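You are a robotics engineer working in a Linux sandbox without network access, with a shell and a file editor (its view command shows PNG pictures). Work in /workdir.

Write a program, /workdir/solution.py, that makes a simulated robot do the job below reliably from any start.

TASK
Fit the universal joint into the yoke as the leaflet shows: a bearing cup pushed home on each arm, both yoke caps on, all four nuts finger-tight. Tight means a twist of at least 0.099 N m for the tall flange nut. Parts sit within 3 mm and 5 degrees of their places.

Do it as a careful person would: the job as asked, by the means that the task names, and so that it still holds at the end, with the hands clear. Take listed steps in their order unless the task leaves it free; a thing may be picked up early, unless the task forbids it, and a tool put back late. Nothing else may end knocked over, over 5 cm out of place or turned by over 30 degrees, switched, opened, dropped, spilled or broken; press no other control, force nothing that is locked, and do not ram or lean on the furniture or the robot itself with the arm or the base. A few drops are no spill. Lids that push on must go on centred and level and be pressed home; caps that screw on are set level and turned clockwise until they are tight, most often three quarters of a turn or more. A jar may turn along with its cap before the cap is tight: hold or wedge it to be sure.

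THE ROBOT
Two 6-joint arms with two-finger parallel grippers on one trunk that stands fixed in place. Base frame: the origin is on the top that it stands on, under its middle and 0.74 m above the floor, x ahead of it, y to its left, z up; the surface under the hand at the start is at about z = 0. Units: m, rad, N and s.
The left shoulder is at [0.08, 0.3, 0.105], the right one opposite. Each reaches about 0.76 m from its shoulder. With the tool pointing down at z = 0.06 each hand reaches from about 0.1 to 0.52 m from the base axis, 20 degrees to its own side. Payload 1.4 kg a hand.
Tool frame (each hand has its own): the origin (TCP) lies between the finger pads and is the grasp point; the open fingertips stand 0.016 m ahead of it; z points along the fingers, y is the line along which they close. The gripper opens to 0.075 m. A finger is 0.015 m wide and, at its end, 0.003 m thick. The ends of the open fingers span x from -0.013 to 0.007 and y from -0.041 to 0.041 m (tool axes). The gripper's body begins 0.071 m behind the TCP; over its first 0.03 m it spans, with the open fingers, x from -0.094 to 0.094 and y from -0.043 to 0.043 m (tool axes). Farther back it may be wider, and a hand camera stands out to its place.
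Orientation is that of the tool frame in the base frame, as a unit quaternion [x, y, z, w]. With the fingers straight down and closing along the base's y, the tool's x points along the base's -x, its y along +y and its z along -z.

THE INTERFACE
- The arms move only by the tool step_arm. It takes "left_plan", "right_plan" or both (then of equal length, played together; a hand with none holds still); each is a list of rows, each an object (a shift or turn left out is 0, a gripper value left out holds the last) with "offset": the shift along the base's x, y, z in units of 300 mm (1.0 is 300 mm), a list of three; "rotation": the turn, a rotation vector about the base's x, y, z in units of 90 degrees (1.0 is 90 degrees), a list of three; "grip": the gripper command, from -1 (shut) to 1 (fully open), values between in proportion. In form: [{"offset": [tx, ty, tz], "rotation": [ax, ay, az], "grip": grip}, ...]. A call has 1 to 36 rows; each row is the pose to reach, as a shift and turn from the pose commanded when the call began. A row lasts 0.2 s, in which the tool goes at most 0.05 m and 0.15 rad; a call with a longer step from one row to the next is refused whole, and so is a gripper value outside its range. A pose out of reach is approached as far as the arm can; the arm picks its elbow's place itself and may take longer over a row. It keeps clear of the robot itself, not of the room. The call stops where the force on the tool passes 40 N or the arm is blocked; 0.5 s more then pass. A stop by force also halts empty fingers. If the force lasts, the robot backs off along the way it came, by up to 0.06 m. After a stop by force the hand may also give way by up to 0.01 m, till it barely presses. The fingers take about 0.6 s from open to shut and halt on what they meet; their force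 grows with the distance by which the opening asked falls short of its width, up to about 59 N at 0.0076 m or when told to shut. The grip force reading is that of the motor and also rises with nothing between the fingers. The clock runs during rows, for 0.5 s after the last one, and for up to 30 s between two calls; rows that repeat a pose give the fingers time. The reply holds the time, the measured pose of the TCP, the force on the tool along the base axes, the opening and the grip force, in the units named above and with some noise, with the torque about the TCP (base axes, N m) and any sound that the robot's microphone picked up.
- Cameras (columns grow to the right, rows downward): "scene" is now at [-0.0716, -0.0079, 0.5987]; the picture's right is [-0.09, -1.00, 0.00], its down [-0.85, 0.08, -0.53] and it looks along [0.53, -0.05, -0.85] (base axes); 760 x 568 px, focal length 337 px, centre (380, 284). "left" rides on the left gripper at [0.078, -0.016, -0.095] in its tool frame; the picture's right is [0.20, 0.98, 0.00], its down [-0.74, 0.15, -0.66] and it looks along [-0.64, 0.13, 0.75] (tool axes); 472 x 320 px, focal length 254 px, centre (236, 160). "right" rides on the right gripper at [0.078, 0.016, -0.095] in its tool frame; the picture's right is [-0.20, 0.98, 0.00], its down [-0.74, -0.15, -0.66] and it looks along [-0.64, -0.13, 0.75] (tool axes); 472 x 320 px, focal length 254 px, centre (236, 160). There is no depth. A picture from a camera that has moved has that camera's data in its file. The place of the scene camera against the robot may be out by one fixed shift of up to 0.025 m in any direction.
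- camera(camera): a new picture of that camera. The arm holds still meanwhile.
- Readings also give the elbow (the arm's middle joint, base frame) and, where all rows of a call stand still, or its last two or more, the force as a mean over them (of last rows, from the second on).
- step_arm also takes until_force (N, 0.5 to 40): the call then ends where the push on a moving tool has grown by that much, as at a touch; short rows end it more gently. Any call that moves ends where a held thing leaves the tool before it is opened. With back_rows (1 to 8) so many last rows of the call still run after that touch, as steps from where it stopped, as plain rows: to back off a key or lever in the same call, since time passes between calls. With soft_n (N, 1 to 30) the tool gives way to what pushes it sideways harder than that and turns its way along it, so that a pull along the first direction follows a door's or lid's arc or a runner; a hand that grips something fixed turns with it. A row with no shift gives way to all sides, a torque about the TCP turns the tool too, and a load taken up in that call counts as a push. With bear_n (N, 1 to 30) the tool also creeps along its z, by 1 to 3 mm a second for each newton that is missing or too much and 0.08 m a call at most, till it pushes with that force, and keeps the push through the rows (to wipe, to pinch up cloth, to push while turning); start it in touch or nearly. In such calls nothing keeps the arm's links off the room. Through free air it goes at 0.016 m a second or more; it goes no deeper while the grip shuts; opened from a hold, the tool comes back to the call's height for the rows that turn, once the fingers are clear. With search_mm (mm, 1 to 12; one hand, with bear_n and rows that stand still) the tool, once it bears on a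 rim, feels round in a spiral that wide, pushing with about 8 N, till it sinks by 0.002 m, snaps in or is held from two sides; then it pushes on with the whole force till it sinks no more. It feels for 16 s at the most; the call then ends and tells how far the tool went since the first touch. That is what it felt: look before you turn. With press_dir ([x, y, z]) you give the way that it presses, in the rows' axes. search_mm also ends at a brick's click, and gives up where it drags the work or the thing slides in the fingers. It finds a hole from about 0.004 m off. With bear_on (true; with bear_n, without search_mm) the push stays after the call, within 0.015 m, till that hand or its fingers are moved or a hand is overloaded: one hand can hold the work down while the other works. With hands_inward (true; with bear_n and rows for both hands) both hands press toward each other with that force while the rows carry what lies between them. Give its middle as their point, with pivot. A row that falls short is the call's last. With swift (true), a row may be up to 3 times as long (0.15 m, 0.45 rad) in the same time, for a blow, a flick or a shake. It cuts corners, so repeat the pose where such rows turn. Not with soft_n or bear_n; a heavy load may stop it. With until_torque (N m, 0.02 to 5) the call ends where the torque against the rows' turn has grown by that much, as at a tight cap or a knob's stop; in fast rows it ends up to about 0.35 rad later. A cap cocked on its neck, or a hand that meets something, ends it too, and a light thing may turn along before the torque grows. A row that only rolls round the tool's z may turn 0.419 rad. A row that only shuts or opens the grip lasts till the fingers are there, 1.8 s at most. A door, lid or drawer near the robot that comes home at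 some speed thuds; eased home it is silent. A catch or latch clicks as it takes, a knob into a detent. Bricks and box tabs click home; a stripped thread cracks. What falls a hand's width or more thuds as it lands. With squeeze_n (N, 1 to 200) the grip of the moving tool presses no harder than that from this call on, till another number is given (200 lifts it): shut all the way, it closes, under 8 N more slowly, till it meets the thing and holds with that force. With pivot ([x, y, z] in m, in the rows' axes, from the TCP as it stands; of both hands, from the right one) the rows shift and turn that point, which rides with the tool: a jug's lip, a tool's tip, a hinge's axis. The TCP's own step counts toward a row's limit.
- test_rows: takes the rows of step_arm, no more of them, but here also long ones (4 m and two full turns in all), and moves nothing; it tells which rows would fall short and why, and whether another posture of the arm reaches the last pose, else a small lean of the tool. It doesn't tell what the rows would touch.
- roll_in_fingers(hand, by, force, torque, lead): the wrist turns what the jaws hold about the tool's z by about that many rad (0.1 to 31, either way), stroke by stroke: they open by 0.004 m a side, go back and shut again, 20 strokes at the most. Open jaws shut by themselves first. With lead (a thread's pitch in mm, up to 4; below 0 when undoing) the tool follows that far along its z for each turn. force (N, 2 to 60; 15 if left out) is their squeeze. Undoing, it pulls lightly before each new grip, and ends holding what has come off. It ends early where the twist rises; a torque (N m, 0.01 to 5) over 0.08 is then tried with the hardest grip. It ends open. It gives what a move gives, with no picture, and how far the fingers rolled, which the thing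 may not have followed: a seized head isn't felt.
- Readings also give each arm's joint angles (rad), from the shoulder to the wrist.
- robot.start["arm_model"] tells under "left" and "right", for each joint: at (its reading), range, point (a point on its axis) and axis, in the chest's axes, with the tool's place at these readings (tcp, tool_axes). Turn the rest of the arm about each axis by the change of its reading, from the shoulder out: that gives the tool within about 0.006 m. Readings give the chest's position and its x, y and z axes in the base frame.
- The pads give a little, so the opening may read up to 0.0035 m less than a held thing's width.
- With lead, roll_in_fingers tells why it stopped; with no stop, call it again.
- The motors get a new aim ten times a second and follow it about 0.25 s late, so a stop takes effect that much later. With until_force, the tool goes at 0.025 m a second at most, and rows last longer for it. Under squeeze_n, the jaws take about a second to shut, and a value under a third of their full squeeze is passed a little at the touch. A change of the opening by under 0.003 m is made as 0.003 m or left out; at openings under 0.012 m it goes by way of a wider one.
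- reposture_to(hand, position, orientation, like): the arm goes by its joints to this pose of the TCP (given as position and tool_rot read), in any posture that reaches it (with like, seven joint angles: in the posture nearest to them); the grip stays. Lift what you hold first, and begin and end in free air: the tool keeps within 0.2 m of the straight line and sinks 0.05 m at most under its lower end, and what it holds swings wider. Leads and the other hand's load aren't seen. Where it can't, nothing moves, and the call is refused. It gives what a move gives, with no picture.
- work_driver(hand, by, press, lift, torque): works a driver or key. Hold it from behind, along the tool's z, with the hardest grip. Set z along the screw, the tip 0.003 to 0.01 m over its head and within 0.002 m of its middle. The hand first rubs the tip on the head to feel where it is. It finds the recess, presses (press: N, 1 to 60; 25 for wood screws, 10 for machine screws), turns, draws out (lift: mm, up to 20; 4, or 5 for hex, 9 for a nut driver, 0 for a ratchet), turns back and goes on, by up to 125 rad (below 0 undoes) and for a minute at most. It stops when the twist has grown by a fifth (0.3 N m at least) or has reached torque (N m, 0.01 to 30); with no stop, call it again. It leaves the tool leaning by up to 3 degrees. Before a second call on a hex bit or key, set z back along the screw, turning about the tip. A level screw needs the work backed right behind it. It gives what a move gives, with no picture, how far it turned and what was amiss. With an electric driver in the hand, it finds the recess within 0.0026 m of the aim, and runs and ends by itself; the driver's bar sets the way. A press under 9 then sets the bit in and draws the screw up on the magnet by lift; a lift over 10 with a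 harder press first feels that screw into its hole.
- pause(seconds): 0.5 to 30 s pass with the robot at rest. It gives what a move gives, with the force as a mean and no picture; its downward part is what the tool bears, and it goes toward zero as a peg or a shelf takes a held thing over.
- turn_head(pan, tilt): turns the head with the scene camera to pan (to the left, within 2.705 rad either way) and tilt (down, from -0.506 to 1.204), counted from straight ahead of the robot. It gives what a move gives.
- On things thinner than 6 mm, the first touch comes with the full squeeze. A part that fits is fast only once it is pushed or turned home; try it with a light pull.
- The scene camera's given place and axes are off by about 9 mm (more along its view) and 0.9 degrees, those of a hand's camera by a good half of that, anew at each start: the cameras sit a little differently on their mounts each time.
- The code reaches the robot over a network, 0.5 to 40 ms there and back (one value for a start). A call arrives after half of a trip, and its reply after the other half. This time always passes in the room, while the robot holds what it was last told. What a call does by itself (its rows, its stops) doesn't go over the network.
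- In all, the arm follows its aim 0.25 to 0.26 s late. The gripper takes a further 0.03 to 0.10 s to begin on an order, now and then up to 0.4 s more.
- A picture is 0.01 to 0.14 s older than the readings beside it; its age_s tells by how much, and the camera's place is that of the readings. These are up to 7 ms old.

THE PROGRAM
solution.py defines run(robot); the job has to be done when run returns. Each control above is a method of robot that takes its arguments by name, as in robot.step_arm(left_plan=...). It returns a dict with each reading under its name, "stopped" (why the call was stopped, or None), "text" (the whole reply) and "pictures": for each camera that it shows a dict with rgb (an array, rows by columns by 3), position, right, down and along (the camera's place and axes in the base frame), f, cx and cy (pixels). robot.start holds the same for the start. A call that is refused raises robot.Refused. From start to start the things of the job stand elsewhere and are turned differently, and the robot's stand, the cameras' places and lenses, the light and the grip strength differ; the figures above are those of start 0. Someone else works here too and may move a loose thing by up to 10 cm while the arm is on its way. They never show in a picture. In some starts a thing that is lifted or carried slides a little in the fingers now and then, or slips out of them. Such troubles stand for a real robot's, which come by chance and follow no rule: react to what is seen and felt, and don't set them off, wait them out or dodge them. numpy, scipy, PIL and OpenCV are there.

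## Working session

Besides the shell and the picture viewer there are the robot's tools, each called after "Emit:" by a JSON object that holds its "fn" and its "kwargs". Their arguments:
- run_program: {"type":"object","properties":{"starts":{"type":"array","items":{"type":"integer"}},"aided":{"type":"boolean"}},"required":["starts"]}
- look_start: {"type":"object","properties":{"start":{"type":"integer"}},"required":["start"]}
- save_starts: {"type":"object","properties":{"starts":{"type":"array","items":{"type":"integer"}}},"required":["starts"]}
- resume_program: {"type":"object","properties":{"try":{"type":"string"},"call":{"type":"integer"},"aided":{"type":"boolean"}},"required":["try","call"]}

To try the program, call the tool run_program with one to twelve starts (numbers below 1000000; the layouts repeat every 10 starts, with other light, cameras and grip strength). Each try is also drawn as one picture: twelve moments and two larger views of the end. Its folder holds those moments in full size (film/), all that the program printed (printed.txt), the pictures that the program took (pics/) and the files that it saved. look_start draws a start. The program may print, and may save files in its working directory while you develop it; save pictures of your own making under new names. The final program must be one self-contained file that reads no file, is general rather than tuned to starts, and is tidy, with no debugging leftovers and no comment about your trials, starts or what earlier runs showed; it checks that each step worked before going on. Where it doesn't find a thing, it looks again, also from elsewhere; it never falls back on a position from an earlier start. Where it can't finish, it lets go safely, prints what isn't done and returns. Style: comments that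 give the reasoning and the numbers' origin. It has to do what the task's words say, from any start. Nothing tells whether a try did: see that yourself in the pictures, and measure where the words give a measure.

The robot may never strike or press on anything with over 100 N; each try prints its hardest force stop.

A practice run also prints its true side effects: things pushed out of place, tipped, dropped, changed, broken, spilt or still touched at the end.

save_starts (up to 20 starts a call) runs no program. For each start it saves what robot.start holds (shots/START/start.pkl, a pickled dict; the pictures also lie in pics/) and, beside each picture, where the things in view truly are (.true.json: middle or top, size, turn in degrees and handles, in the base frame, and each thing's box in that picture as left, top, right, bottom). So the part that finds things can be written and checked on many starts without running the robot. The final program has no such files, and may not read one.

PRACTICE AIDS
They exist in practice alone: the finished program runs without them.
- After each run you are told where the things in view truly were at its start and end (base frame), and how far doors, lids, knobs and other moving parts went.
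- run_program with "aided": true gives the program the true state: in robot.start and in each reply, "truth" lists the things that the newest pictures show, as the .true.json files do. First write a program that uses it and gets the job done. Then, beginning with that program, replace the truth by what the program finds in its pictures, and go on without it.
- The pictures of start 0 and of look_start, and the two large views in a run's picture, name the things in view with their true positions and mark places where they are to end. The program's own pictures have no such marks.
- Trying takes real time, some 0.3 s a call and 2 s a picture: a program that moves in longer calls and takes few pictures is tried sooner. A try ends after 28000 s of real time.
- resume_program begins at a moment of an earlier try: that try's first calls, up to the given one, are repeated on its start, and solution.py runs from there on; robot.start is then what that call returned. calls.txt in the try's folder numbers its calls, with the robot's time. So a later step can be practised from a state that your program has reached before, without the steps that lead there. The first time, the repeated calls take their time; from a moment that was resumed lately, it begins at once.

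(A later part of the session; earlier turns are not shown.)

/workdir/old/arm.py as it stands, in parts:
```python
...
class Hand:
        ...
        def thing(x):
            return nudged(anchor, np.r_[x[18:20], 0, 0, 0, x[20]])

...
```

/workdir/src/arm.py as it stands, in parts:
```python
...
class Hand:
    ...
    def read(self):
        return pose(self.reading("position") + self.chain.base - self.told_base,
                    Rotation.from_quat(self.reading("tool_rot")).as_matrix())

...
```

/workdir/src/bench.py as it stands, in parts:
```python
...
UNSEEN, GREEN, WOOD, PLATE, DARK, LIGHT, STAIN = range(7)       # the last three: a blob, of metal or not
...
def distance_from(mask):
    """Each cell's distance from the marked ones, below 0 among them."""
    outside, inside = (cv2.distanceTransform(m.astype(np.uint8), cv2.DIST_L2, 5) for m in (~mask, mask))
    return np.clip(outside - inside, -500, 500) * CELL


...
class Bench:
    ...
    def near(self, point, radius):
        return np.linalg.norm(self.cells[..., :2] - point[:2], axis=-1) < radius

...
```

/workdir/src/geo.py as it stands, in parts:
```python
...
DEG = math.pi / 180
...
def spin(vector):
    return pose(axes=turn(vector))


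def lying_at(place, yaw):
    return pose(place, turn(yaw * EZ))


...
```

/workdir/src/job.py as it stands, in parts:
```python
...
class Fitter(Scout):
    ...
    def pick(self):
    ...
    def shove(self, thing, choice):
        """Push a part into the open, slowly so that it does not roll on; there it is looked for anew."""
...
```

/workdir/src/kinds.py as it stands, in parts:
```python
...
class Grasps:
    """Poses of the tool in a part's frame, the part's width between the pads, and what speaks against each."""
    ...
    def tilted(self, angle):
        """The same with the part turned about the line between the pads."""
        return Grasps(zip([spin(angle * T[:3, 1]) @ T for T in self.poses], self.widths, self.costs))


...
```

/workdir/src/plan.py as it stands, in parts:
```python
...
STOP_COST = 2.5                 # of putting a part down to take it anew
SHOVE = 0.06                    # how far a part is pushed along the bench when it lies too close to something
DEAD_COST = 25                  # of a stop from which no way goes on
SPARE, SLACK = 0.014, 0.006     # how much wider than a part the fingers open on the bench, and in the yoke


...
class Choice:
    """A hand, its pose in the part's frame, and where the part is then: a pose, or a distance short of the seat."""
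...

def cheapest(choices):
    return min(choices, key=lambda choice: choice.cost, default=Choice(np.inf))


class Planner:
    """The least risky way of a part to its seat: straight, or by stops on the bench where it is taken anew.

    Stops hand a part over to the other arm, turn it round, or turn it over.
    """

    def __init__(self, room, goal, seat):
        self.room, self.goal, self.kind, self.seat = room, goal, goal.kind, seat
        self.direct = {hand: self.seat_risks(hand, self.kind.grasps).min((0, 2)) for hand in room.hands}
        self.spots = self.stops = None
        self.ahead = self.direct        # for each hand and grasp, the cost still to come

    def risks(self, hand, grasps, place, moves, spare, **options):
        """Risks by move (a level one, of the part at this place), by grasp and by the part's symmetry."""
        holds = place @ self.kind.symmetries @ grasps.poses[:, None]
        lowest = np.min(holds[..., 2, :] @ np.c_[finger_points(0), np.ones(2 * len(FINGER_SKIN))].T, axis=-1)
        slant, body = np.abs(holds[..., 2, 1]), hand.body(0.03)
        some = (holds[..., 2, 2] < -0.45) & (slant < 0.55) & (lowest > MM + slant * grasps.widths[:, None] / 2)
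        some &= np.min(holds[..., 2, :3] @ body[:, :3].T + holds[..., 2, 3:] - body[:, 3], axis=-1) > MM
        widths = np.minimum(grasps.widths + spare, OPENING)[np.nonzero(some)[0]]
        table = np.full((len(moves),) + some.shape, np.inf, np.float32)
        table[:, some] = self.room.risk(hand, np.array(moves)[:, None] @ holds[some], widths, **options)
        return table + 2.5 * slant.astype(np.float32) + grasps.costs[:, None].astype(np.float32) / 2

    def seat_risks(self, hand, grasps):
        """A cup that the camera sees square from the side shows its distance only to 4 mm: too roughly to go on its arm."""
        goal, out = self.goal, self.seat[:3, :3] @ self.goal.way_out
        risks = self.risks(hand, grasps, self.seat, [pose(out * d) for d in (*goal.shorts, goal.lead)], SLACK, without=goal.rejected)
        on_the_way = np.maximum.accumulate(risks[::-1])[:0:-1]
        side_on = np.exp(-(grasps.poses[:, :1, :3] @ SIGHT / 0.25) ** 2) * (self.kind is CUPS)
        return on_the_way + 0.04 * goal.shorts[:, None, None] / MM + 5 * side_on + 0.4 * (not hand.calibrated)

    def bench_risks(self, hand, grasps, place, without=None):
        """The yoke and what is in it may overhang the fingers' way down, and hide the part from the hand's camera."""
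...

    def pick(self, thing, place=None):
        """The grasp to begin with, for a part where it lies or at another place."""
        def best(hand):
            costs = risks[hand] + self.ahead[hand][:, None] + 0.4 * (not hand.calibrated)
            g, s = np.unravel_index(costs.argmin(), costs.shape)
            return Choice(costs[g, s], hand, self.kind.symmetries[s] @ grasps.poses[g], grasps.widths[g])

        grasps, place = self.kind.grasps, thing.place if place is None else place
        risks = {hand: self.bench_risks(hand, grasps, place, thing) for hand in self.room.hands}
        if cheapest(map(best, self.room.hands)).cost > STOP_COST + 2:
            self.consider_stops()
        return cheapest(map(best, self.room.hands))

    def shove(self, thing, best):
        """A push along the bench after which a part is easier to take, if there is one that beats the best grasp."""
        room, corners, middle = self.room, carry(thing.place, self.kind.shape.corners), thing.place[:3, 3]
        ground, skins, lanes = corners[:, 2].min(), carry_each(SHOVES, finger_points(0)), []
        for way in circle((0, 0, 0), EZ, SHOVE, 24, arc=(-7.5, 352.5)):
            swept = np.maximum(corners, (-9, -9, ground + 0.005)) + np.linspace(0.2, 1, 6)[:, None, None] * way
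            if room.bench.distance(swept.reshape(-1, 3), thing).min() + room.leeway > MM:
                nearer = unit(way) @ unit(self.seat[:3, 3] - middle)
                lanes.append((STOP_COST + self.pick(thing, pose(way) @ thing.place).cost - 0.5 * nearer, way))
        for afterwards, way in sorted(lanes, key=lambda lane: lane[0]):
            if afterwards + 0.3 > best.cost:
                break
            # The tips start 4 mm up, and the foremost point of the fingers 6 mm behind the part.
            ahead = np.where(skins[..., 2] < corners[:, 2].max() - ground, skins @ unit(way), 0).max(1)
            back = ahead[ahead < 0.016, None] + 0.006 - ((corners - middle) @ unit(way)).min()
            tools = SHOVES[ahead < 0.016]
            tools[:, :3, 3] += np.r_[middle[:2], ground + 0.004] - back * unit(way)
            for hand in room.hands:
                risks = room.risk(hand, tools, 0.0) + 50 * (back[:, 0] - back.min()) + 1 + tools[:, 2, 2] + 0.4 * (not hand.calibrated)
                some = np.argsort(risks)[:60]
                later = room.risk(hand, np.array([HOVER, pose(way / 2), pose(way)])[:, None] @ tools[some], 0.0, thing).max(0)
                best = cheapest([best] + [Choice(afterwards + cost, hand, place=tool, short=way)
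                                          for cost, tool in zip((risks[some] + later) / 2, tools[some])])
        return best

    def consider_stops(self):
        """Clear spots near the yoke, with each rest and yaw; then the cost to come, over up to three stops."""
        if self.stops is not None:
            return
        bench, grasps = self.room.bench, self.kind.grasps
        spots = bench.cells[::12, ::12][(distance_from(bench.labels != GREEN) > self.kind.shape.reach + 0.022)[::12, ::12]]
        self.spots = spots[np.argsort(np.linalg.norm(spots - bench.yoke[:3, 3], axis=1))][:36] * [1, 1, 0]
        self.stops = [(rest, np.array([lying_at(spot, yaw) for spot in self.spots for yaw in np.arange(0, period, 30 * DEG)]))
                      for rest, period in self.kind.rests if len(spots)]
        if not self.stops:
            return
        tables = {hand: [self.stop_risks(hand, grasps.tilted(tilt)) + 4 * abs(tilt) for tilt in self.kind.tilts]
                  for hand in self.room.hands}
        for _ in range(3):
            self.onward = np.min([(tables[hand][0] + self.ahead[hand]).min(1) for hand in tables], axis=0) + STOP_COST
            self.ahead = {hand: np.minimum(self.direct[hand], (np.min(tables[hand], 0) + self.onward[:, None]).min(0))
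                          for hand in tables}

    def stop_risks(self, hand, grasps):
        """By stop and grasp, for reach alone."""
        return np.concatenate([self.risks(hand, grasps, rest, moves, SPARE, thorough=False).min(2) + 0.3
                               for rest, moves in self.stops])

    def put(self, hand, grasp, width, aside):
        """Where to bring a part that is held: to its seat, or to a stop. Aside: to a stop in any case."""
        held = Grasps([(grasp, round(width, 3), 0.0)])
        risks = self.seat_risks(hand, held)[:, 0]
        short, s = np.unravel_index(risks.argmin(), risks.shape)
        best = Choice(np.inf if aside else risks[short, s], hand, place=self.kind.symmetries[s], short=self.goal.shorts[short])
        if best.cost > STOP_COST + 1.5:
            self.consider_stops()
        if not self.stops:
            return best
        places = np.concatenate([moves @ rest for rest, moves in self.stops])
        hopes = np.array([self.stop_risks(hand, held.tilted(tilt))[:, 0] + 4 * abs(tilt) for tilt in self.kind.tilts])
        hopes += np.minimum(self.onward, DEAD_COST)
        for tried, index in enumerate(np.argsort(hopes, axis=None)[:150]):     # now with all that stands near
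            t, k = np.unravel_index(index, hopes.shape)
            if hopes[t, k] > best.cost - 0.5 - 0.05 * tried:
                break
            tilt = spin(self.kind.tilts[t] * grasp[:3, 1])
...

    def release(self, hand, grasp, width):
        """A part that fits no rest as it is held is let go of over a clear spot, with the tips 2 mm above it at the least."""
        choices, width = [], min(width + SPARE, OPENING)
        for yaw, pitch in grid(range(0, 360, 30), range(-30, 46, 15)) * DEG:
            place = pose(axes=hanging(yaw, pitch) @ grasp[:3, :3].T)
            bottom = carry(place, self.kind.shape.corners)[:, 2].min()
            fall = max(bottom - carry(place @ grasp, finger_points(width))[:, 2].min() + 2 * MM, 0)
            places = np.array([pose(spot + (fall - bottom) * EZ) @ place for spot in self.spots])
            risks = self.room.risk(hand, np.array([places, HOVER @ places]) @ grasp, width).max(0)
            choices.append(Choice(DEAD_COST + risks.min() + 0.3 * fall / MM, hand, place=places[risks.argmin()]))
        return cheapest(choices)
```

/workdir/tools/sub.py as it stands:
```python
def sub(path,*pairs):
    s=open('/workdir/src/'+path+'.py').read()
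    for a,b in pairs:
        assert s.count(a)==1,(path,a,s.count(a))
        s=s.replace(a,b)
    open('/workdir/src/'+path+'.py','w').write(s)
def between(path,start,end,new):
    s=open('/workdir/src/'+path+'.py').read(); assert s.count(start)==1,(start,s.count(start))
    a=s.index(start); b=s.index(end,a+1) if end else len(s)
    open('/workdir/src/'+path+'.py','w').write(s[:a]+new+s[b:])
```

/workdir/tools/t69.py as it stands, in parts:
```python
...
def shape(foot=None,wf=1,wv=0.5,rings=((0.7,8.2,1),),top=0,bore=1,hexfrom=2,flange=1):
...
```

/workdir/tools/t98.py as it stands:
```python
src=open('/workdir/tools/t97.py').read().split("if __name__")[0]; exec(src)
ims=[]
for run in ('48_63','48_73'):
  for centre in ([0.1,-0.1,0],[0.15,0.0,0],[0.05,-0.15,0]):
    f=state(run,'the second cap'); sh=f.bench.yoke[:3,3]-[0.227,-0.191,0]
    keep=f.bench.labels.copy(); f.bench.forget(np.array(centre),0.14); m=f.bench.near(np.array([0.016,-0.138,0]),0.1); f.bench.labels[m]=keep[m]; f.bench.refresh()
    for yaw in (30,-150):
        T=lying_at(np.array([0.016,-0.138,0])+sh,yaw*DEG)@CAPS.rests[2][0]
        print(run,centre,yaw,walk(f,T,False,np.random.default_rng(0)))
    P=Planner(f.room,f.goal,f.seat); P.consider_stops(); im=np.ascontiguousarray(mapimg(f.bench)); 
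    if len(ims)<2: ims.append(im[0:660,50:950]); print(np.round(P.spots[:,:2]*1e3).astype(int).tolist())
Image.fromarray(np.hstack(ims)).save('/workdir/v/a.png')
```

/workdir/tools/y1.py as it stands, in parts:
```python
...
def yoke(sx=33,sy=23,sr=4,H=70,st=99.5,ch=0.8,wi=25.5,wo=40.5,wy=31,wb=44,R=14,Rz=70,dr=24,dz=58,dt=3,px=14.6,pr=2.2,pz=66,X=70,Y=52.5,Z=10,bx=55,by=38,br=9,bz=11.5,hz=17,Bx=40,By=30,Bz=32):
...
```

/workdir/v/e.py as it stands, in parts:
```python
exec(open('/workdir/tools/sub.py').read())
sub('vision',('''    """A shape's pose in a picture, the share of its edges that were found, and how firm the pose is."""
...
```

View /workdir/v/a.png

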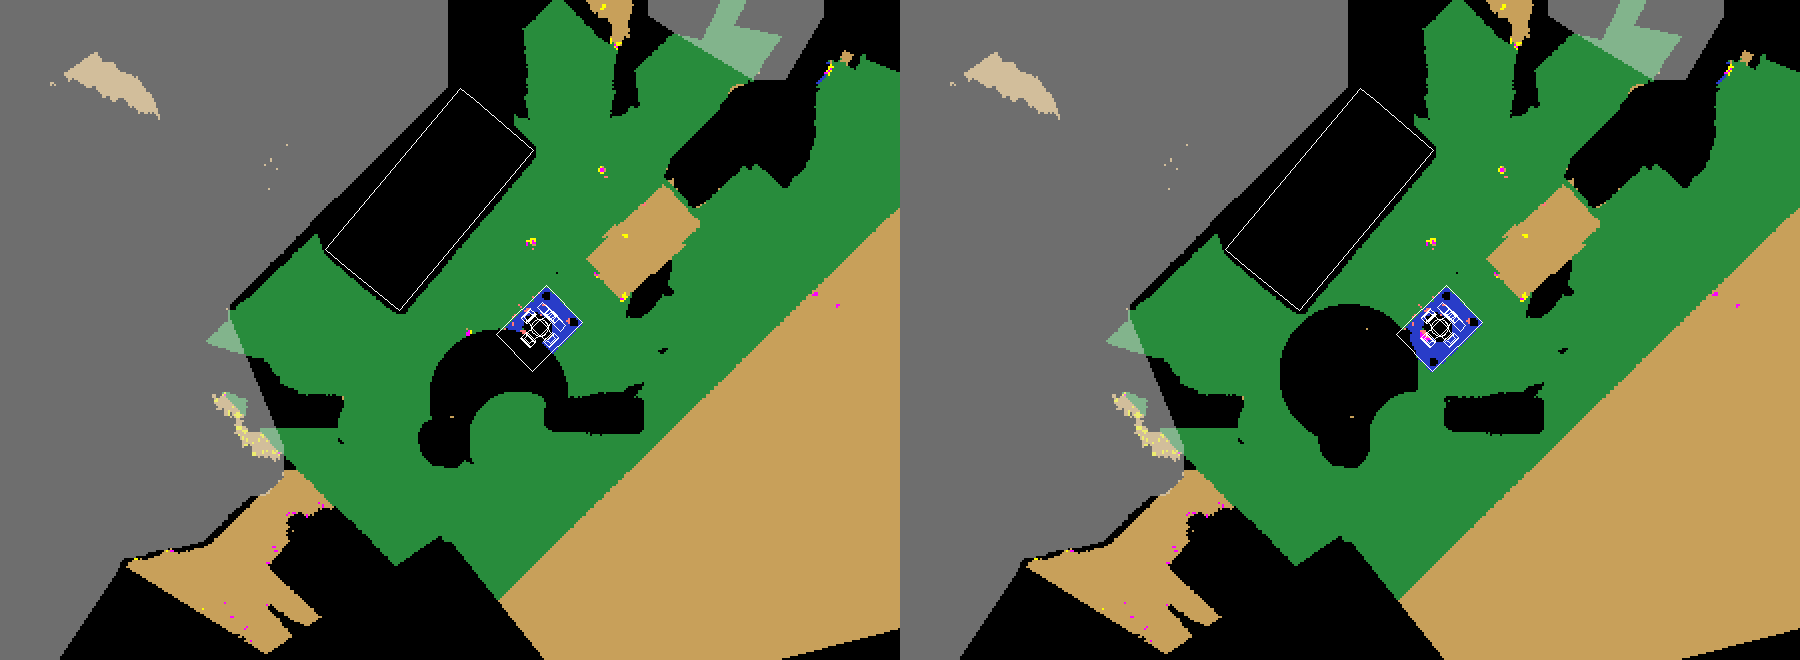

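```bash
cd /workdir && cat > /tmp/e4.py <<'EOF'
exec(open('/workdir/tools/sub.py').read())
sub('plan',
('''DEAD_COST = 25                  # of a stop from which no way goes on
''','''DEAD_COST = 25                  # of a stop from which no way goes on
GUESS = 1.0                     # what the things near a stop are taken to add to its risk, till it is examined
'''),
('''def cheapest(choices):
    return min(choices, key=lambda choice: choice.cost, default=Choice(np.inf))
''','''def cheapest(choices):
    return min(choices, key=lambda choice: choice.cost, default=Choice(np.inf))


def least(costs):
    """The index of the lowest cost in a table."""
    return np.unravel_index(np.argmin(costs), np.shape(costs))
'''),
('''    Stops hand a part over to the other arm, turn it round, or turn it over.
''','''    Stops hand a part over to the other arm, turn it round, or turn it over. There are too many to examine
    them all, so they are judged by reach alone until the best way leads over them.
'''))
between('plan','''        self.direct = {hand: self.seat_risks''','''    def risks(self, hand, grasps, place''','''        self.direct = np.array([self.seat_risks(hand, self.kind.grasps).min((0, 2)) for hand in room.hands])
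        self.ahead = self.direct        # by hand and grasp, the cost still to come
        self.onward = None              # the same by stop
        self.spots = self.moves = self.stops = None
        self.table, self.examined = None, set()     # risks by hand, tilt, stop and grasp; and which are more than a guess

''')
between('plan','''    def pick(self, thing, place=None):''','''    def shove(self, thing, best):''','''    def pick(self, thing, place=None):
        """The grasp to begin with, for a part where it lies or at another place."""
        grasps, hands, place = self.kind.grasps, self.room.hands, thing.place if place is None else place
        risks = np.array([self.bench_risks(hand, grasps, place, thing) + 0.4 * (not hand.calibrated) for hand in hands])
        if np.min(risks + self.ahead[..., None]) > STOP_COST + 2:
            self.consider_stops()
        for _ in range(300):
            h, g, s = least(risks + self.ahead[..., None])
            if not np.isfinite(risks[h, g, s]) or self.holds_good(h, g):
                break
        return Choice(risks[h, g, s] + self.ahead[h, g], hands[h], self.kind.symmetries[s] @ grasps.poses[g], grasps.widths[g])

''')
between('plan','''    def consider_stops(self):''','''    def release(self, hand, grasp, width):''','''    def consider_stops(self):
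        """Clear spots near the yoke, 45 mm apart, with each rest and yaw."""
        if self.spots is not None:
            return
        bench, self.spots = self.room.bench, []
        clear = bench.cells[::3, ::3][(distance_from(bench.labels != GREEN) > self.kind.shape.reach + 0.022)[::3, ::3]] * [1, 1, 0]
        while len(clear) and len(self.spots) < 40:
            self.spots.append(clear[np.linalg.norm(clear - bench.yoke[:3, 3], axis=1).argmin()])
            clear = clear[np.linalg.norm(clear - self.spots[-1], axis=1) > 0.045]
        if self.spots:
            self.moves = [np.array([lying_at(spot, yaw) for spot in self.spots for yaw in np.arange(0, period, 30 * DEG)])
                          for _, period in self.kind.rests]
            self.stops = np.concatenate([moves @ rest for moves, (rest, _) in zip(self.moves, self.kind.rests)])
            self.table = np.array([self.guesses(hand, self.kind.grasps) for hand in self.room.hands])
            self.reckon()

    def guesses(self, hand, grasps):
        """Risks by tilt, stop and grasp, for reach alone."""
        return np.array([np.concatenate([self.risks(hand, grasps.tilted(tilt), rest, moves, SPARE, thorough=False).min(2)
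                                         for moves, (rest, _) in zip(self.moves, self.kind.rests)]) + 4 * abs(tilt) + GUESS
                         for tilt in self.kind.tilts])

    def stop_risks(self, hand, grasps, t, k):
        """Risks by grasp and symmetry for a tilt and a stop, with all that stands near."""
        return self.bench_risks(hand, grasps.tilted(self.kind.tilts[t]), self.stops[k]) + 4 * abs(self.kind.tilts[t])

    def reckon(self):
        """The costs to come, over up to three stops."""
        self.ahead, putting = self.direct, self.table.min(1)
        for _ in range(3):
            self.onward = (self.table[:, 0] + self.ahead[:, None]).min((0, 2)) + STOP_COST
            self.ahead = np.minimum(self.direct, (putting + self.onward[:, None]).min(1))

    def examine(self, h, t, k):
        """Replace a guess by the true risks. False if that was done before."""
        if (h, t, k) in self.examined:
            return False
        self.examined.add((h, t, k))
        self.table[h, t, k] = self.stop_risks(self.room.hands[h], self.kind.grasps, t, k).min(1)
        self.reckon()
        return True

    def holds_good(self, h, g, left=3):
        """Whether the best way on with a hand and grasp rests on no guess. If it does, the first is examined."""
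        if not left or self.ahead[h, g] >= self.direct[h, g]:
            return True
        t, k = least(self.table[h, :, :, g] + self.onward)
        return not self.examine(h, t, k) and self.leads_on(k, left - 1)

    def leads_on(self, k, left=2):
        """The same from a stop."""
        h, g = least(self.table[:, 0, k] + self.ahead)
        return not np.isfinite(self.onward[k]) or (not self.examine(h, 0, k) and self.holds_good(h, g, left))

    def put(self, hand, grasp, width, aside):
        """Where to bring a part that is held: to its seat, or to a stop. Aside: to a stop in any case."""
        held = Grasps([(grasp, round(width, 3), 0.0)])
        risks = self.seat_risks(hand, held)[:, 0]
        short, s = least(risks)
        best = Choice(np.inf if aside else risks[short, s], hand, place=self.kind.symmetries[s], short=self.goal.shorts[short])
        if best.cost > STOP_COST + 1.5:
            self.consider_stops()
        if not self.spots:
            return best
        risks, places = self.guesses(hand, held)[..., 0], {}
        for _ in range(600):
            costs = risks + np.minimum(self.onward, DEAD_COST)
            t, k = least(costs)
            if costs[t, k] >= best.cost:
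                break
            if (t, k) not in places:
                true = self.stop_risks(hand, held, t, k)[0]
                risks[t, k] = true.min()
                places[t, k] = self.stops[k] @ self.kind.symmetries[true.argmin()] @ spin(self.kind.tilts[t] * grasp[:3, 1])
            elif self.leads_on(k):
                return Choice(costs[t, k], hand, place=places[t, k])
        return best if np.isfinite(best.cost) else self.release(hand, grasp, width)

''')
EOF
python3 /tmp/e4.py; export OMP_NUM_THREADS=1 OPENBLAS_NUM_THREADS=1; time python3 tools/t98.py | cut -c1-300;  time J=2 python3 tools/t97.py cap 12 0
```

```text
48_63 [0.1, -0.1, 0] 30 ('lL', True)
48_63 [0.1, -0.1, 0] -150 ('llL', True)
the second cap ok 119 of 120 lengths [(1, 46), (2, 46), (3, 22), (4, 5), (6, 1)] cpu 2.8
    48_62 3 [251.5 -211.6 8.0 76.8 -55.9 -55.9] xxxxxxTraceback (most recent call last):
  File "/workdir/tools/t98.py", line 11, in <module>
    if len(ims)<2: ims.append(im[0:660,50:950]); print(np.round(P.spots[:,:2]*1e3).astype(int).tolist())
                                                                ~~~~~~~^^^^^^
TypeError: list indices must be integers or slices, not tuple

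real	0m11.306s
user	0m10.930s
sys	0m0.221s

real	2m56.964s
user	5m31.020s
sys	0m1.813s
```

```bash
cd /workdir && wc -l src/*.py && cat src/plan.py
```

```text
   325 src/arm.py
   319 src/bench.py
   154 src/dbg.py
    28 src/draw.py
   200 src/geo.py
   544 src/job.py
   147 src/kinds.py
   184 src/parts.py
   403 src/plan.py
   207 src/scout.py
   243 src/vision.py
  2754 total


# ---------------------------------------------------------------- room to move

class Room:
    """The arms among the things. One works at a time, while the other waits."""

    def __init__(self, hands, bench):
        self.hands, self.bench = hands, bench
        self.failures = []      # (hand, tool pose) where something went wrong
        self.stoppages = []     # the balls of an arm where a move of it was stopped
        self.leeway = 0.0       # by how much a pose may brush things; the wrist is soft, and yields to a light touch
        self.chance = np.random.default_rng(0)

    def frame(self, hand):
        """The robot's standing parts as rods (end, end, radius): the mast with its foot, and the arms' feet.

        They are 5 to 10 mm fuller than they look, since the arm's own control ends a move about there.
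        """
        middle = hand.chain.base - hand.told_base
        rods = [(middle, (0, 0, -10), (0, 0, 30), 62), (middle, (-4, 0, 40), (-4, 0, 83), 47), (middle, (0, 0, 104), (-160, 0, 560), 28)]
        for foot in (middle + one.told_base for one in self.hands):
            rods += [(foot, (6, -76, 42), (6, 76, 42), 43), (foot, (0, 0, 60), (0, 0, 105), 50)]
        return [(origin + np.array(a) * MM, origin + np.array(b) * MM, radius * MM) for origin, a, b, radius in rods]

    def parked(self, hand):
        """The other arm as rods. It may be 5 degrees off its readings, so they grow fuller toward its hand."""
        other = self.hands[hand is self.hands[0]]
        (_, shoulder, elbow, end, wrist, _), axes, tool = other.chain.hinges(other.from_motors(other.home))
        corner = elbow + 0.17 * (end - elbow) - 0.2 * np.cross(axes[2], end - elbow)
        body, tips, camera = carry(tool, [(-0.044, 0, -0.07), (0, 0, -0.01), other.mount[:3, 3]])
        return [(shoulder, elbow, 0.072), (corner, end, 0.09), (wrist, wrist - 0.083 * axes[4], 0.08),
                (end, body, 0.1), (body, tips, 0.11), (body, camera, 0.07)]

    def outline(self):
        """Balls that cover the robot in a picture, with a berth for what is not known of its pose."""
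        balls = [(centre, radius + 0.025) for a, b, radius in self.frame(self.hands[0]) if b[2] < 0.2 for centre in np.linspace(a, b, 3)]
        for hand in self.hands:
            (centres,), radii = hand.balls(hand.joints)
            balls += zip(centres, radii + 0.04)
        return balls

    def clearance(self, hand, joints, width, load=None, without=None):
        """For each posture: the least distance of the arm, its fingers and a load (shape, pose in the hand)."""
        hinges, _, tools = hand.chain.hinges(np.reshape(joints, (-1, 6)))
        centres, radii = hand.balls(joints, width)
        skin = finger_points(width)
        if load:
            skin = np.vstack([skin, carry(load[1], load[0].corners[::1 + len(load[0].corners) // 60])])
        points = np.concatenate([carry_each(tools, skin), centres], 1)
        radii = np.r_[np.zeros(len(skin)), radii]
        room = self.bench.distance(points.reshape(-1, 3), without).reshape(points.shape[:2]) - radii
        some = np.r_[0:len(skin):5, len(skin):len(radii) - 4]       # not the upper arm, which starts in its own foot
        own = [segment_distance(points[:, some], a, b) - radius - radii[some] for a, b, radius in self.frame(hand) + self.parked(hand)]
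        some, shoulder, elbow = some[:-7], hinges[:, 1, None], hinges[:, 2, None]
        own += [segment_distance(points[:, some], shoulder, end) - radius - radii[some] for end, radius in ((shoulder, 0.053), (elbow, 0.038))]
        own += [np.linalg.norm(centres - stopped, axis=-1).max(1, keepdims=True) - 0.02 for stopped in self.stoppages]
        return np.min([room.min(1)] + [distance.min(1) for distance in own], axis=0)

    def waiting_posture(self, hand):
        """A hand waits out of the other's way, and so far from all things that it comes and goes without brushing them."""
        turns = grid(np.arange(-20, 60, 10) * np.sign(hand.chain.base[1]), (0, -12, -24), (0, -12, -24), [0], [0], [0]) * DEG
        ways = hand.motors + np.linspace(0, 1, 8)[:, None, None] * turns
        clear, margin = self.clearance(hand, ways, OPENING).reshape(8, -1), hand.margin(ways)
        free = (clear.min(0) >= np.minimum(clear[0], 0.02)) & (margin[-1] >= np.minimum(margin[0], 0.15))
        away = np.linalg.norm((hand.chain.tool(ways[-1]) - self.bench.yoke)[:, :2, 3], axis=1)
        merits = np.minimum(away, 0.33) + 3 * np.minimum(clear[-1], 0.04) - 0.05 * np.linalg.norm(turns, axis=1)
        return ways[-1, np.where(free, merits, -np.inf).argmax()]

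    def risk(self, hand, tools, widths, without=None, thorough=True):
        """What speaks against each tool pose: 1 for a berth of 1.2 mm; infinite where it can't be taken."""
        joints = hand.chain.solve(tools)
        margin, widths = hand.margin(joints), np.broadcast_to(widths, np.shape(tools)[:-2])
        risk = np.where(margin > LIMIT_BERTH, 0.05 / np.maximum(margin, LIMIT_BERTH), np.inf)
        risk += 4 * (joints[..., 0] * np.sign(hand.chain.base[1]) < -105 * DEG)     # the way there leads past the mast
        for width in np.unique(widths) if thorough else ():
            some = np.isfinite(risk) & (widths == width)
            if some.any():
                chunks = np.array_split(joints[some], 1 + some.sum() // 500)
                clear = np.concatenate([self.clearance(hand, chunk, width, without=without) for chunk in chunks]) + self.leeway
                risk[some] += np.where(clear > 0.4 * MM, 1.2 * MM / np.maximum(clear, 0.4 * MM), np.inf)
        for failed, place in self.failures if thorough else ():
            apart = np.linalg.norm((np.asarray(tools) - place)[..., :3, :] * [0.06, 0.06, 0.06, 1], axis=(-1, -2))
            risk += 1.5 * (failed is hand) * np.exp(-(apart / 0.04) ** 2)
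        return risk

    def route(self, hand, goal, width, load, berth):
        """Postures close together, and their clearances, from where the hand is to the goal; or None.

        The shortest way through random postures near the straight one and above it. A leg is only checked
        once a way uses it; if it is blocked, legs that pass near that spot become dearer. Near the two ends
        the way need not be clearer than they are.
        """
        start, chance = hand.joints, self.chance
        ends = hand.chain.tool(np.array([start, goal]))[:, :3, 3]
        ends_clear = self.clearance(hand, [start, goal], width, load)

        def spare(joints):
            clear = self.clearance(hand, joints, width, load)
            away = np.linalg.norm(hand.chain.tool(joints)[:, None, :3, 3] - ends, axis=-1)
            return clear, clear - np.minimum(berth, (ends_clear - MM + 7 * min(berth, 0.016) * away).min(1))

        def marked(joints):
            return np.c_[joints * [0.2, 0.15, 0.12, 0.08, 0.08, 0.05], hand.chain.tool(joints)[:, :3, 3]]

        shares = np.clip(chance.uniform(-0.5, 1.5, (400, 1)), 0, 1)
        noise = chance.normal(size=(400, 6)) * [0.15, 0.35, 0.35, 0.3, 0.1, 0.15] * chance.uniform(0.1, 1.3, (400, 1))
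        noise[::2, 1:3] = -1.5 * np.abs(noise[::2, 1:3])        # shoulder back and elbow open: both lift the hand
        raised = hand.chain.solve([pose(z * EZ) @ hand.chain.tool(end) for end in (start, goal) for z in (0.02, 0.05, 0.09)])
        nodes = np.vstack([raised[np.isfinite(raised).all(1)], start + shares * (goal - start) + noise])
        nodes = hand.from_motors(np.clip(hand.to_motors(nodes), *(hand.chain.limits + [[0.07], [-0.07]])))
        nodes = np.vstack([start, goal, nodes[spare(nodes)[1] > 0][:140]])
        marks = marked(nodes)
        lengths = np.linalg.norm(marks[:, None] - marks, axis=-1)
        costs, legs = lengths * (1 + 0.5 * lengths) + 0.08, {}
        for _ in range(150):
            total, before = dijkstra(costs, indices=1, return_predecessors=True)
            if not np.isfinite(total[0]):
                break
            a, way = 0, []
            while a != 1:
                b = before[a]
                if (a, b) not in legs:
                    joints = np.linspace(nodes[a], nodes[b], 2 + int(lengths[a, b] / 0.008))[1:]
                    clear, room = spare(joints)
                    if room.min() < 0:
                        passing = segment_distance(marked(joints)[room.argmin()], marks[:, None], marks)
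                        costs += (costs > 0) * 0.15 * np.exp(-(passing / 0.04) ** 2)
                        costs[a, b] = costs[b, a] = 0       # no leg
                        break
                    legs[a, b] = joints, clear
                way.append(legs[a, b])
                a = b
            else:
                return tuple(np.concatenate(column) for column in zip(*way))
        return None

    def way(self, hand, goal, width, load):
        berth = 0.016 if hand.calibrated else 0.04
        for share in (1, 0.5, 0.25):
            way = self.route(hand, goal, width, load, share * berth)
            if way:
                return way
        raise Trouble("there is no clear way")

    def follow(self, hand, joints, clear):
        """Go along a way, slowly where things are near. After a stop, go back some 60 mm of it."""
        places, rows, last = hand.chain.tool(joints), [], hand.place
        for k in range(len(joints) - 1):
            step, pace = gap(last, places[k + 1]), np.clip(clear[max(k - 3, 0):k + 5].min(), 0.012, 0.042)
            if size(step[:3]) > pace or size(step[3:]) > 0.138:
                rows.append(joints[k])
                last = places[k]
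        ending = hand.run(rows + [joints[-1]] * 2)
        if ending:
            self.stoppages.append(hand.balls(hand.joints)[0])
            reached = np.linalg.norm(joints - hand.joints, axis=1).argmin()
            hand.run(list(joints[reached::-3][:5]))
            raise Trouble(ending)

    def travel(self, hand, goal, width=None, load=None):
        """Go to a posture round all that is in the way. The fingers go to the width as soon as they have room for it."""
        def room_for_fingers(joints):
            return np.min([self.clearance(hand, joints, one) for one in np.linspace(hand.width, width, 5)], axis=0)

        if width is not None and abs(width - hand.width) > 2 * MM:
            if room_for_fingers(hand.joints)[0] < 5 * MM:
                joints, clear = self.way(hand, goal, hand.width, None)
                count = 1 + np.minimum(room_for_fingers(joints), 0.008).argmax()
                self.follow(hand, joints[:count], clear[:count])
            hand.open_to(width)
        self.follow(hand, *self.way(hand, goal, hand.width, load))

    def views(self, hand, point, distances=(0.17, 0.21, 0.26)):
        """Tool poses whose camera has the point in the clear part of its picture, over the fingers; and costs.

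        Near and steep views are best: in a flat one, things hide each other and seem to lie farther off.
        """
        ray = hand.mount[:3, :3] @ unit([0, -math.tan(16 * DEG), 1])
        options = grid(np.arange(0, 360, 20) * DEG, np.arange(-15, 46, 15) * DEG, np.arange(-40, 41, 20) * DEG, distances)
        axes = np.array([hanging(yaw, pitch) @ turn(lean * EX) for yaw, pitch, lean, _ in options])
        tools = np.array([pose(point - R @ (hand.mount[:3, 3] + ray * d), R) for R, d in zip(axes, options[:, 3])])
        costs = self.risk(hand, tools, OPENING, thorough=False) + 8 * (options[:, 3] - distances[0]) + 4 * (1 + (axes @ ray)[:, 2]) ** 2
        index = np.flatnonzero(np.isfinite(costs))
        if len(index):
            spare = self.clearance(hand, hand.chain.solve(tools[index]), OPENING) - (0.008 if hand.calibrated else 0.03)
            costs[index] += np.where(spare > 0, 0.006 / np.maximum(spare, 1e-4), np.inf)
        return tools[np.isfinite(costs)], costs[np.isfinite(costs)]


# ---------------------------------------------------------------- choosing grasps

HOVER = pose(0.035 * EZ)        # from this far up a part is approached, and so far it is lifted
STOP_COST = 2.5                 # of putting a part down to take it anew
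SHOVE = 0.06                    # how far a part is pushed along the bench when it lies too close to something
DEAD_COST = 25                  # of a stop from which no way goes on
GUESS = 1.0                     # what the things near a stop are taken to add to its risk, till it is examined
SPARE, SLACK = 0.014, 0.006     # how much wider than a part the fingers open on the bench, and in the yoke


class Goal:
    """A place in the yoke. The part comes in against the way out, which is given in the seat's frame.

    Distances along it (mm): at lead the part is still free, within catch it stays when let go, and
    the hand lets go at one of the shorts. On the way in it sways by so many mm along the seat's axes.
    """

    def __init__(self, name, kind, seat, way_out, lead, catch, shorts, sway):
        self.name, self.kind, self.seat, self.way_out = name, kind, seat, np.array(way_out, float)
        self.lead, self.catch, self.shorts, self.sway = lead * MM, catch * MM, np.array(shorts) * MM, np.array(sway) * MM
        self.thing, self.pushes, self.done = None, 0, False     # the part in this place, once there is one
        self.rejected = None        # a part that lies wrongly in it, and is to be taken out

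    def spare(self, thing):
        return SLACK if thing and thing is self.rejected else SPARE


class Choice:
    """A hand, its pose in the part's frame, and where the part is then: a pose, or a distance short of the seat."""

    def __init__(self, cost, hand=None, grasp=None, width=None, place=None, short=None):
        self.cost, self.hand, self.grasp, self.width, self.place, self.short = cost, hand, grasp, width, place, short


def cheapest(choices):
    return min(choices, key=lambda choice: choice.cost, default=Choice(np.inf))


def least(costs):
    """The index of the lowest cost in a table."""
    return np.unravel_index(np.argmin(costs), np.shape(costs))


class Planner:
    """The least risky way of a part to its seat: straight, or by stops on the bench where it is taken anew.

    Stops hand a part over to the other arm, turn it round, or turn it over. There are too many to examine
    them all, so they are judged by reach alone until the best way leads over them.
    """

    def __init__(self, room, goal, seat):
        self.room, self.goal, self.kind, self.seat = room, goal, goal.kind, seat
        self.direct = np.array([self.seat_risks(hand, self.kind.grasps).min((0, 2)) for hand in room.hands])
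        self.ahead = self.direct        # by hand and grasp, the cost still to come
        self.onward = None              # the same by stop
        self.spots = self.moves = self.stops = None
        self.table, self.examined = None, set()     # risks by hand, tilt, stop and grasp; and which are more than a guess

    def risks(self, hand, grasps, place, moves, spare, **options):
        """Risks by move (a level one, of the part at this place), by grasp and by the part's symmetry."""
        holds = place @ self.kind.symmetries @ grasps.poses[:, None]
        lowest = np.min(holds[..., 2, :] @ np.c_[finger_points(0), np.ones(2 * len(FINGER_SKIN))].T, axis=-1)
        slant, body = np.abs(holds[..., 2, 1]), hand.body(0.03)
        some = (holds[..., 2, 2] < -0.45) & (slant < 0.55) & (lowest > MM + slant * grasps.widths[:, None] / 2)
        some &= np.min(holds[..., 2, :3] @ body[:, :3].T + holds[..., 2, 3:] - body[:, 3], axis=-1) > MM
        widths = np.minimum(grasps.widths + spare, OPENING)[np.nonzero(some)[0]]
        table = np.full((len(moves),) + some.shape, np.inf, np.float32)
        table[:, some] = self.room.risk(hand, np.array(moves)[:, None] @ holds[some], widths, **options)
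        return table + 2.5 * slant.astype(np.float32) + grasps.costs[:, None].astype(np.float32) / 2

    def seat_risks(self, hand, grasps):
        """A cup that the camera sees square from the side shows its distance only to 4 mm: too roughly to go on its arm."""
        goal, out = self.goal, self.seat[:3, :3] @ self.goal.way_out
        risks = self.risks(hand, grasps, self.seat, [pose(out * d) for d in (*goal.shorts, goal.lead)], SLACK, without=goal.rejected)
        on_the_way = np.maximum.accumulate(risks[::-1])[:0:-1]
        side_on = np.exp(-(grasps.poses[:, :1, :3] @ SIGHT / 0.25) ** 2) * (self.kind is CUPS)
        return on_the_way + 0.04 * goal.shorts[:, None, None] / MM + 5 * side_on + 0.4 * (not hand.calibrated)

    def bench_risks(self, hand, grasps, place, without=None):
        """The yoke and what is in it may overhang the fingers' way down, and hide the part from the hand's camera."""
        heights = np.linspace(0, HOVER[2, 3], 4 if size((place - self.seat)[:2, 3]) < 0.12 else 2)
        risks = self.risks(hand, grasps, place, [pose(z * EZ) for z in heights], self.goal.spare(without), without=without).max(0)
        some = np.isfinite(risks)
        eyes = (place @ self.kind.symmetries @ grasps.poses[:, None] @ hand.mount)[some][:, :3, 3]
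        risks[some] += 3 * in_the_way(self.room.bench.assembly(), place[:3, 3], eyes, 0.004)
        return risks

    def pick(self, thing, place=None):
        """The grasp to begin with, for a part where it lies or at another place."""
        grasps, hands, place = self.kind.grasps, self.room.hands, thing.place if place is None else place
        risks = np.array([self.bench_risks(hand, grasps, place, thing) + 0.4 * (not hand.calibrated) for hand in hands])
        if np.min(risks + self.ahead[..., None]) > STOP_COST + 2:
            self.consider_stops()
        for _ in range(300):
            h, g, s = least(risks + self.ahead[..., None])
            if not np.isfinite(risks[h, g, s]) or self.holds_good(h, g):
                break
        return Choice(risks[h, g, s] + self.ahead[h, g], hands[h], self.kind.symmetries[s] @ grasps.poses[g], grasps.widths[g])

    def shove(self, thing, best):
        """A push along the bench after which a part is easier to take, if there is one that beats the best grasp."""
        room, corners, middle = self.room, carry(thing.place, self.kind.shape.corners), thing.place[:3, 3]
        ground, skins, lanes = corners[:, 2].min(), carry_each(SHOVES, finger_points(0)), []
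        for way in circle((0, 0, 0), EZ, SHOVE, 24, arc=(-7.5, 352.5)):
            swept = np.maximum(corners, (-9, -9, ground + 0.005)) + np.linspace(0.2, 1, 6)[:, None, None] * way
            if room.bench.distance(swept.reshape(-1, 3), thing).min() + room.leeway > MM:
                nearer = unit(way) @ unit(self.seat[:3, 3] - middle)
                lanes.append((STOP_COST + self.pick(thing, pose(way) @ thing.place).cost - 0.5 * nearer, way))
        for afterwards, way in sorted(lanes, key=lambda lane: lane[0]):
            if afterwards + 0.3 > best.cost:
                break
            # The tips start 4 mm up, and the foremost point of the fingers 6 mm behind the part.
            ahead = np.where(skins[..., 2] < corners[:, 2].max() - ground, skins @ unit(way), 0).max(1)
            back = ahead[ahead < 0.016, None] + 0.006 - ((corners - middle) @ unit(way)).min()
            tools = SHOVES[ahead < 0.016]
            tools[:, :3, 3] += np.r_[middle[:2], ground + 0.004] - back * unit(way)
            for hand in room.hands:
                risks = room.risk(hand, tools, 0.0) + 50 * (back[:, 0] - back.min()) + 1 + tools[:, 2, 2] + 0.4 * (not hand.calibrated)
                some = np.argsort(risks)[:60]
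                later = room.risk(hand, np.array([HOVER, pose(way / 2), pose(way)])[:, None] @ tools[some], 0.0, thing).max(0)
                best = cheapest([best] + [Choice(afterwards + cost, hand, place=tool, short=way)
                                          for cost, tool in zip((risks[some] + later) / 2, tools[some])])
        return best

    def consider_stops(self):
        """Clear spots near the yoke, 45 mm apart, with each rest and yaw."""
        if self.spots is not None:
            return
        bench, self.spots = self.room.bench, []
        clear = bench.cells[::3, ::3][(distance_from(bench.labels != GREEN) > self.kind.shape.reach + 0.022)[::3, ::3]] * [1, 1, 0]
        while len(clear) and len(self.spots) < 40:
            self.spots.append(clear[np.linalg.norm(clear - bench.yoke[:3, 3], axis=1).argmin()])
            clear = clear[np.linalg.norm(clear - self.spots[-1], axis=1) > 0.045]
        if self.spots:
            self.moves = [np.array([lying_at(spot, yaw) for spot in self.spots for yaw in np.arange(0, period, 30 * DEG)])
                          for _, period in self.kind.rests]
            self.stops = np.concatenate([moves @ rest for moves, (rest, _) in zip(self.moves, self.kind.rests)])
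            self.table = np.array([self.guesses(hand, self.kind.grasps) for hand in self.room.hands])
            self.reckon()

    def guesses(self, hand, grasps):
        """Risks by tilt, stop and grasp, for reach alone."""
        return np.array([np.concatenate([self.risks(hand, grasps.tilted(tilt), rest, moves, SPARE, thorough=False).min(2)
                                         for moves, (rest, _) in zip(self.moves, self.kind.rests)]) + 4 * abs(tilt) + GUESS
                         for tilt in self.kind.tilts])

    def stop_risks(self, hand, grasps, t, k):
        """Risks by grasp and symmetry for a tilt and a stop, with all that stands near."""
        return self.bench_risks(hand, grasps.tilted(self.kind.tilts[t]), self.stops[k]) + 4 * abs(self.kind.tilts[t])

    def reckon(self):
        """The costs to come, over up to three stops."""
        self.ahead, putting = self.direct, self.table.min(1)
        for _ in range(3):
            self.onward = (self.table[:, 0] + self.ahead[:, None]).min((0, 2)) + STOP_COST
            self.ahead = np.minimum(self.direct, (putting + self.onward[:, None]).min(1))

    def examine(self, h, t, k):
        """Replace a guess by the true risks. False if that was done before."""
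        if (h, t, k) in self.examined:
            return False
        self.examined.add((h, t, k))
        self.table[h, t, k] = self.stop_risks(self.room.hands[h], self.kind.grasps, t, k).min(1)
        self.reckon()
        return True

    def holds_good(self, h, g, left=3):
        """Whether the best way on with a hand and grasp rests on no guess. If it does, the first is examined."""
        if not left or self.ahead[h, g] >= self.direct[h, g]:
            return True
        t, k = least(self.table[h, :, :, g] + self.onward)
        return not self.examine(h, t, k) and self.leads_on(k, left - 1)

    def leads_on(self, k, left=2):
        """The same from a stop."""
        h, g = least(self.table[:, 0, k] + self.ahead)
        return not np.isfinite(self.onward[k]) or (not self.examine(h, 0, k) and self.holds_good(h, g, left))

    def put(self, hand, grasp, width, aside):
        """Where to bring a part that is held: to its seat, or to a stop. Aside: to a stop in any case."""
        held = Grasps([(grasp, round(width, 3), 0.0)])
        risks = self.seat_risks(hand, held)[:, 0]
        short, s = least(risks)
        best = Choice(np.inf if aside else risks[short, s], hand, place=self.kind.symmetries[s], short=self.goal.shorts[short])
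        if best.cost > STOP_COST + 1.5:
            self.consider_stops()
        if not self.spots:
            return best
        risks, places = self.guesses(hand, held)[..., 0], {}
        for _ in range(600):
            costs = risks + np.minimum(self.onward, DEAD_COST)
            t, k = least(costs)
            if costs[t, k] >= best.cost:
                break
            if (t, k) not in places:
                true = self.stop_risks(hand, held, t, k)[0]
                risks[t, k] = true.min()
                places[t, k] = self.stops[k] @ self.kind.symmetries[true.argmin()] @ spin(self.kind.tilts[t] * grasp[:3, 1])
            elif self.leads_on(k):
                return Choice(costs[t, k], hand, place=places[t, k])
        return best if np.isfinite(best.cost) else self.release(hand, grasp, width)

    def release(self, hand, grasp, width):
        """A part that fits no rest as it is held is let go of over a clear spot, with the tips 2 mm above it at the least."""
        choices, width = [], min(width + SPARE, OPENING)
        for yaw, pitch in grid(range(0, 360, 30), range(-30, 46, 15)) * DEG:
            place = pose(axes=hanging(yaw, pitch) @ grasp[:3, :3].T)
            bottom = carry(place, self.kind.shape.corners)[:, 2].min()
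            fall = max(bottom - carry(place @ grasp, finger_points(width))[:, 2].min() + 2 * MM, 0)
            places = np.array([pose(spot + (fall - bottom) * EZ) @ place for spot in self.spots])
            risks = self.room.risk(hand, np.array([places, HOVER @ places]) @ grasp, width).max(0)
            choices.append(Choice(DEAD_COST + risks.min() + 0.3 * fall / MM, hand, place=places[risks.argmin()]))
        return cheapest(choices)
```

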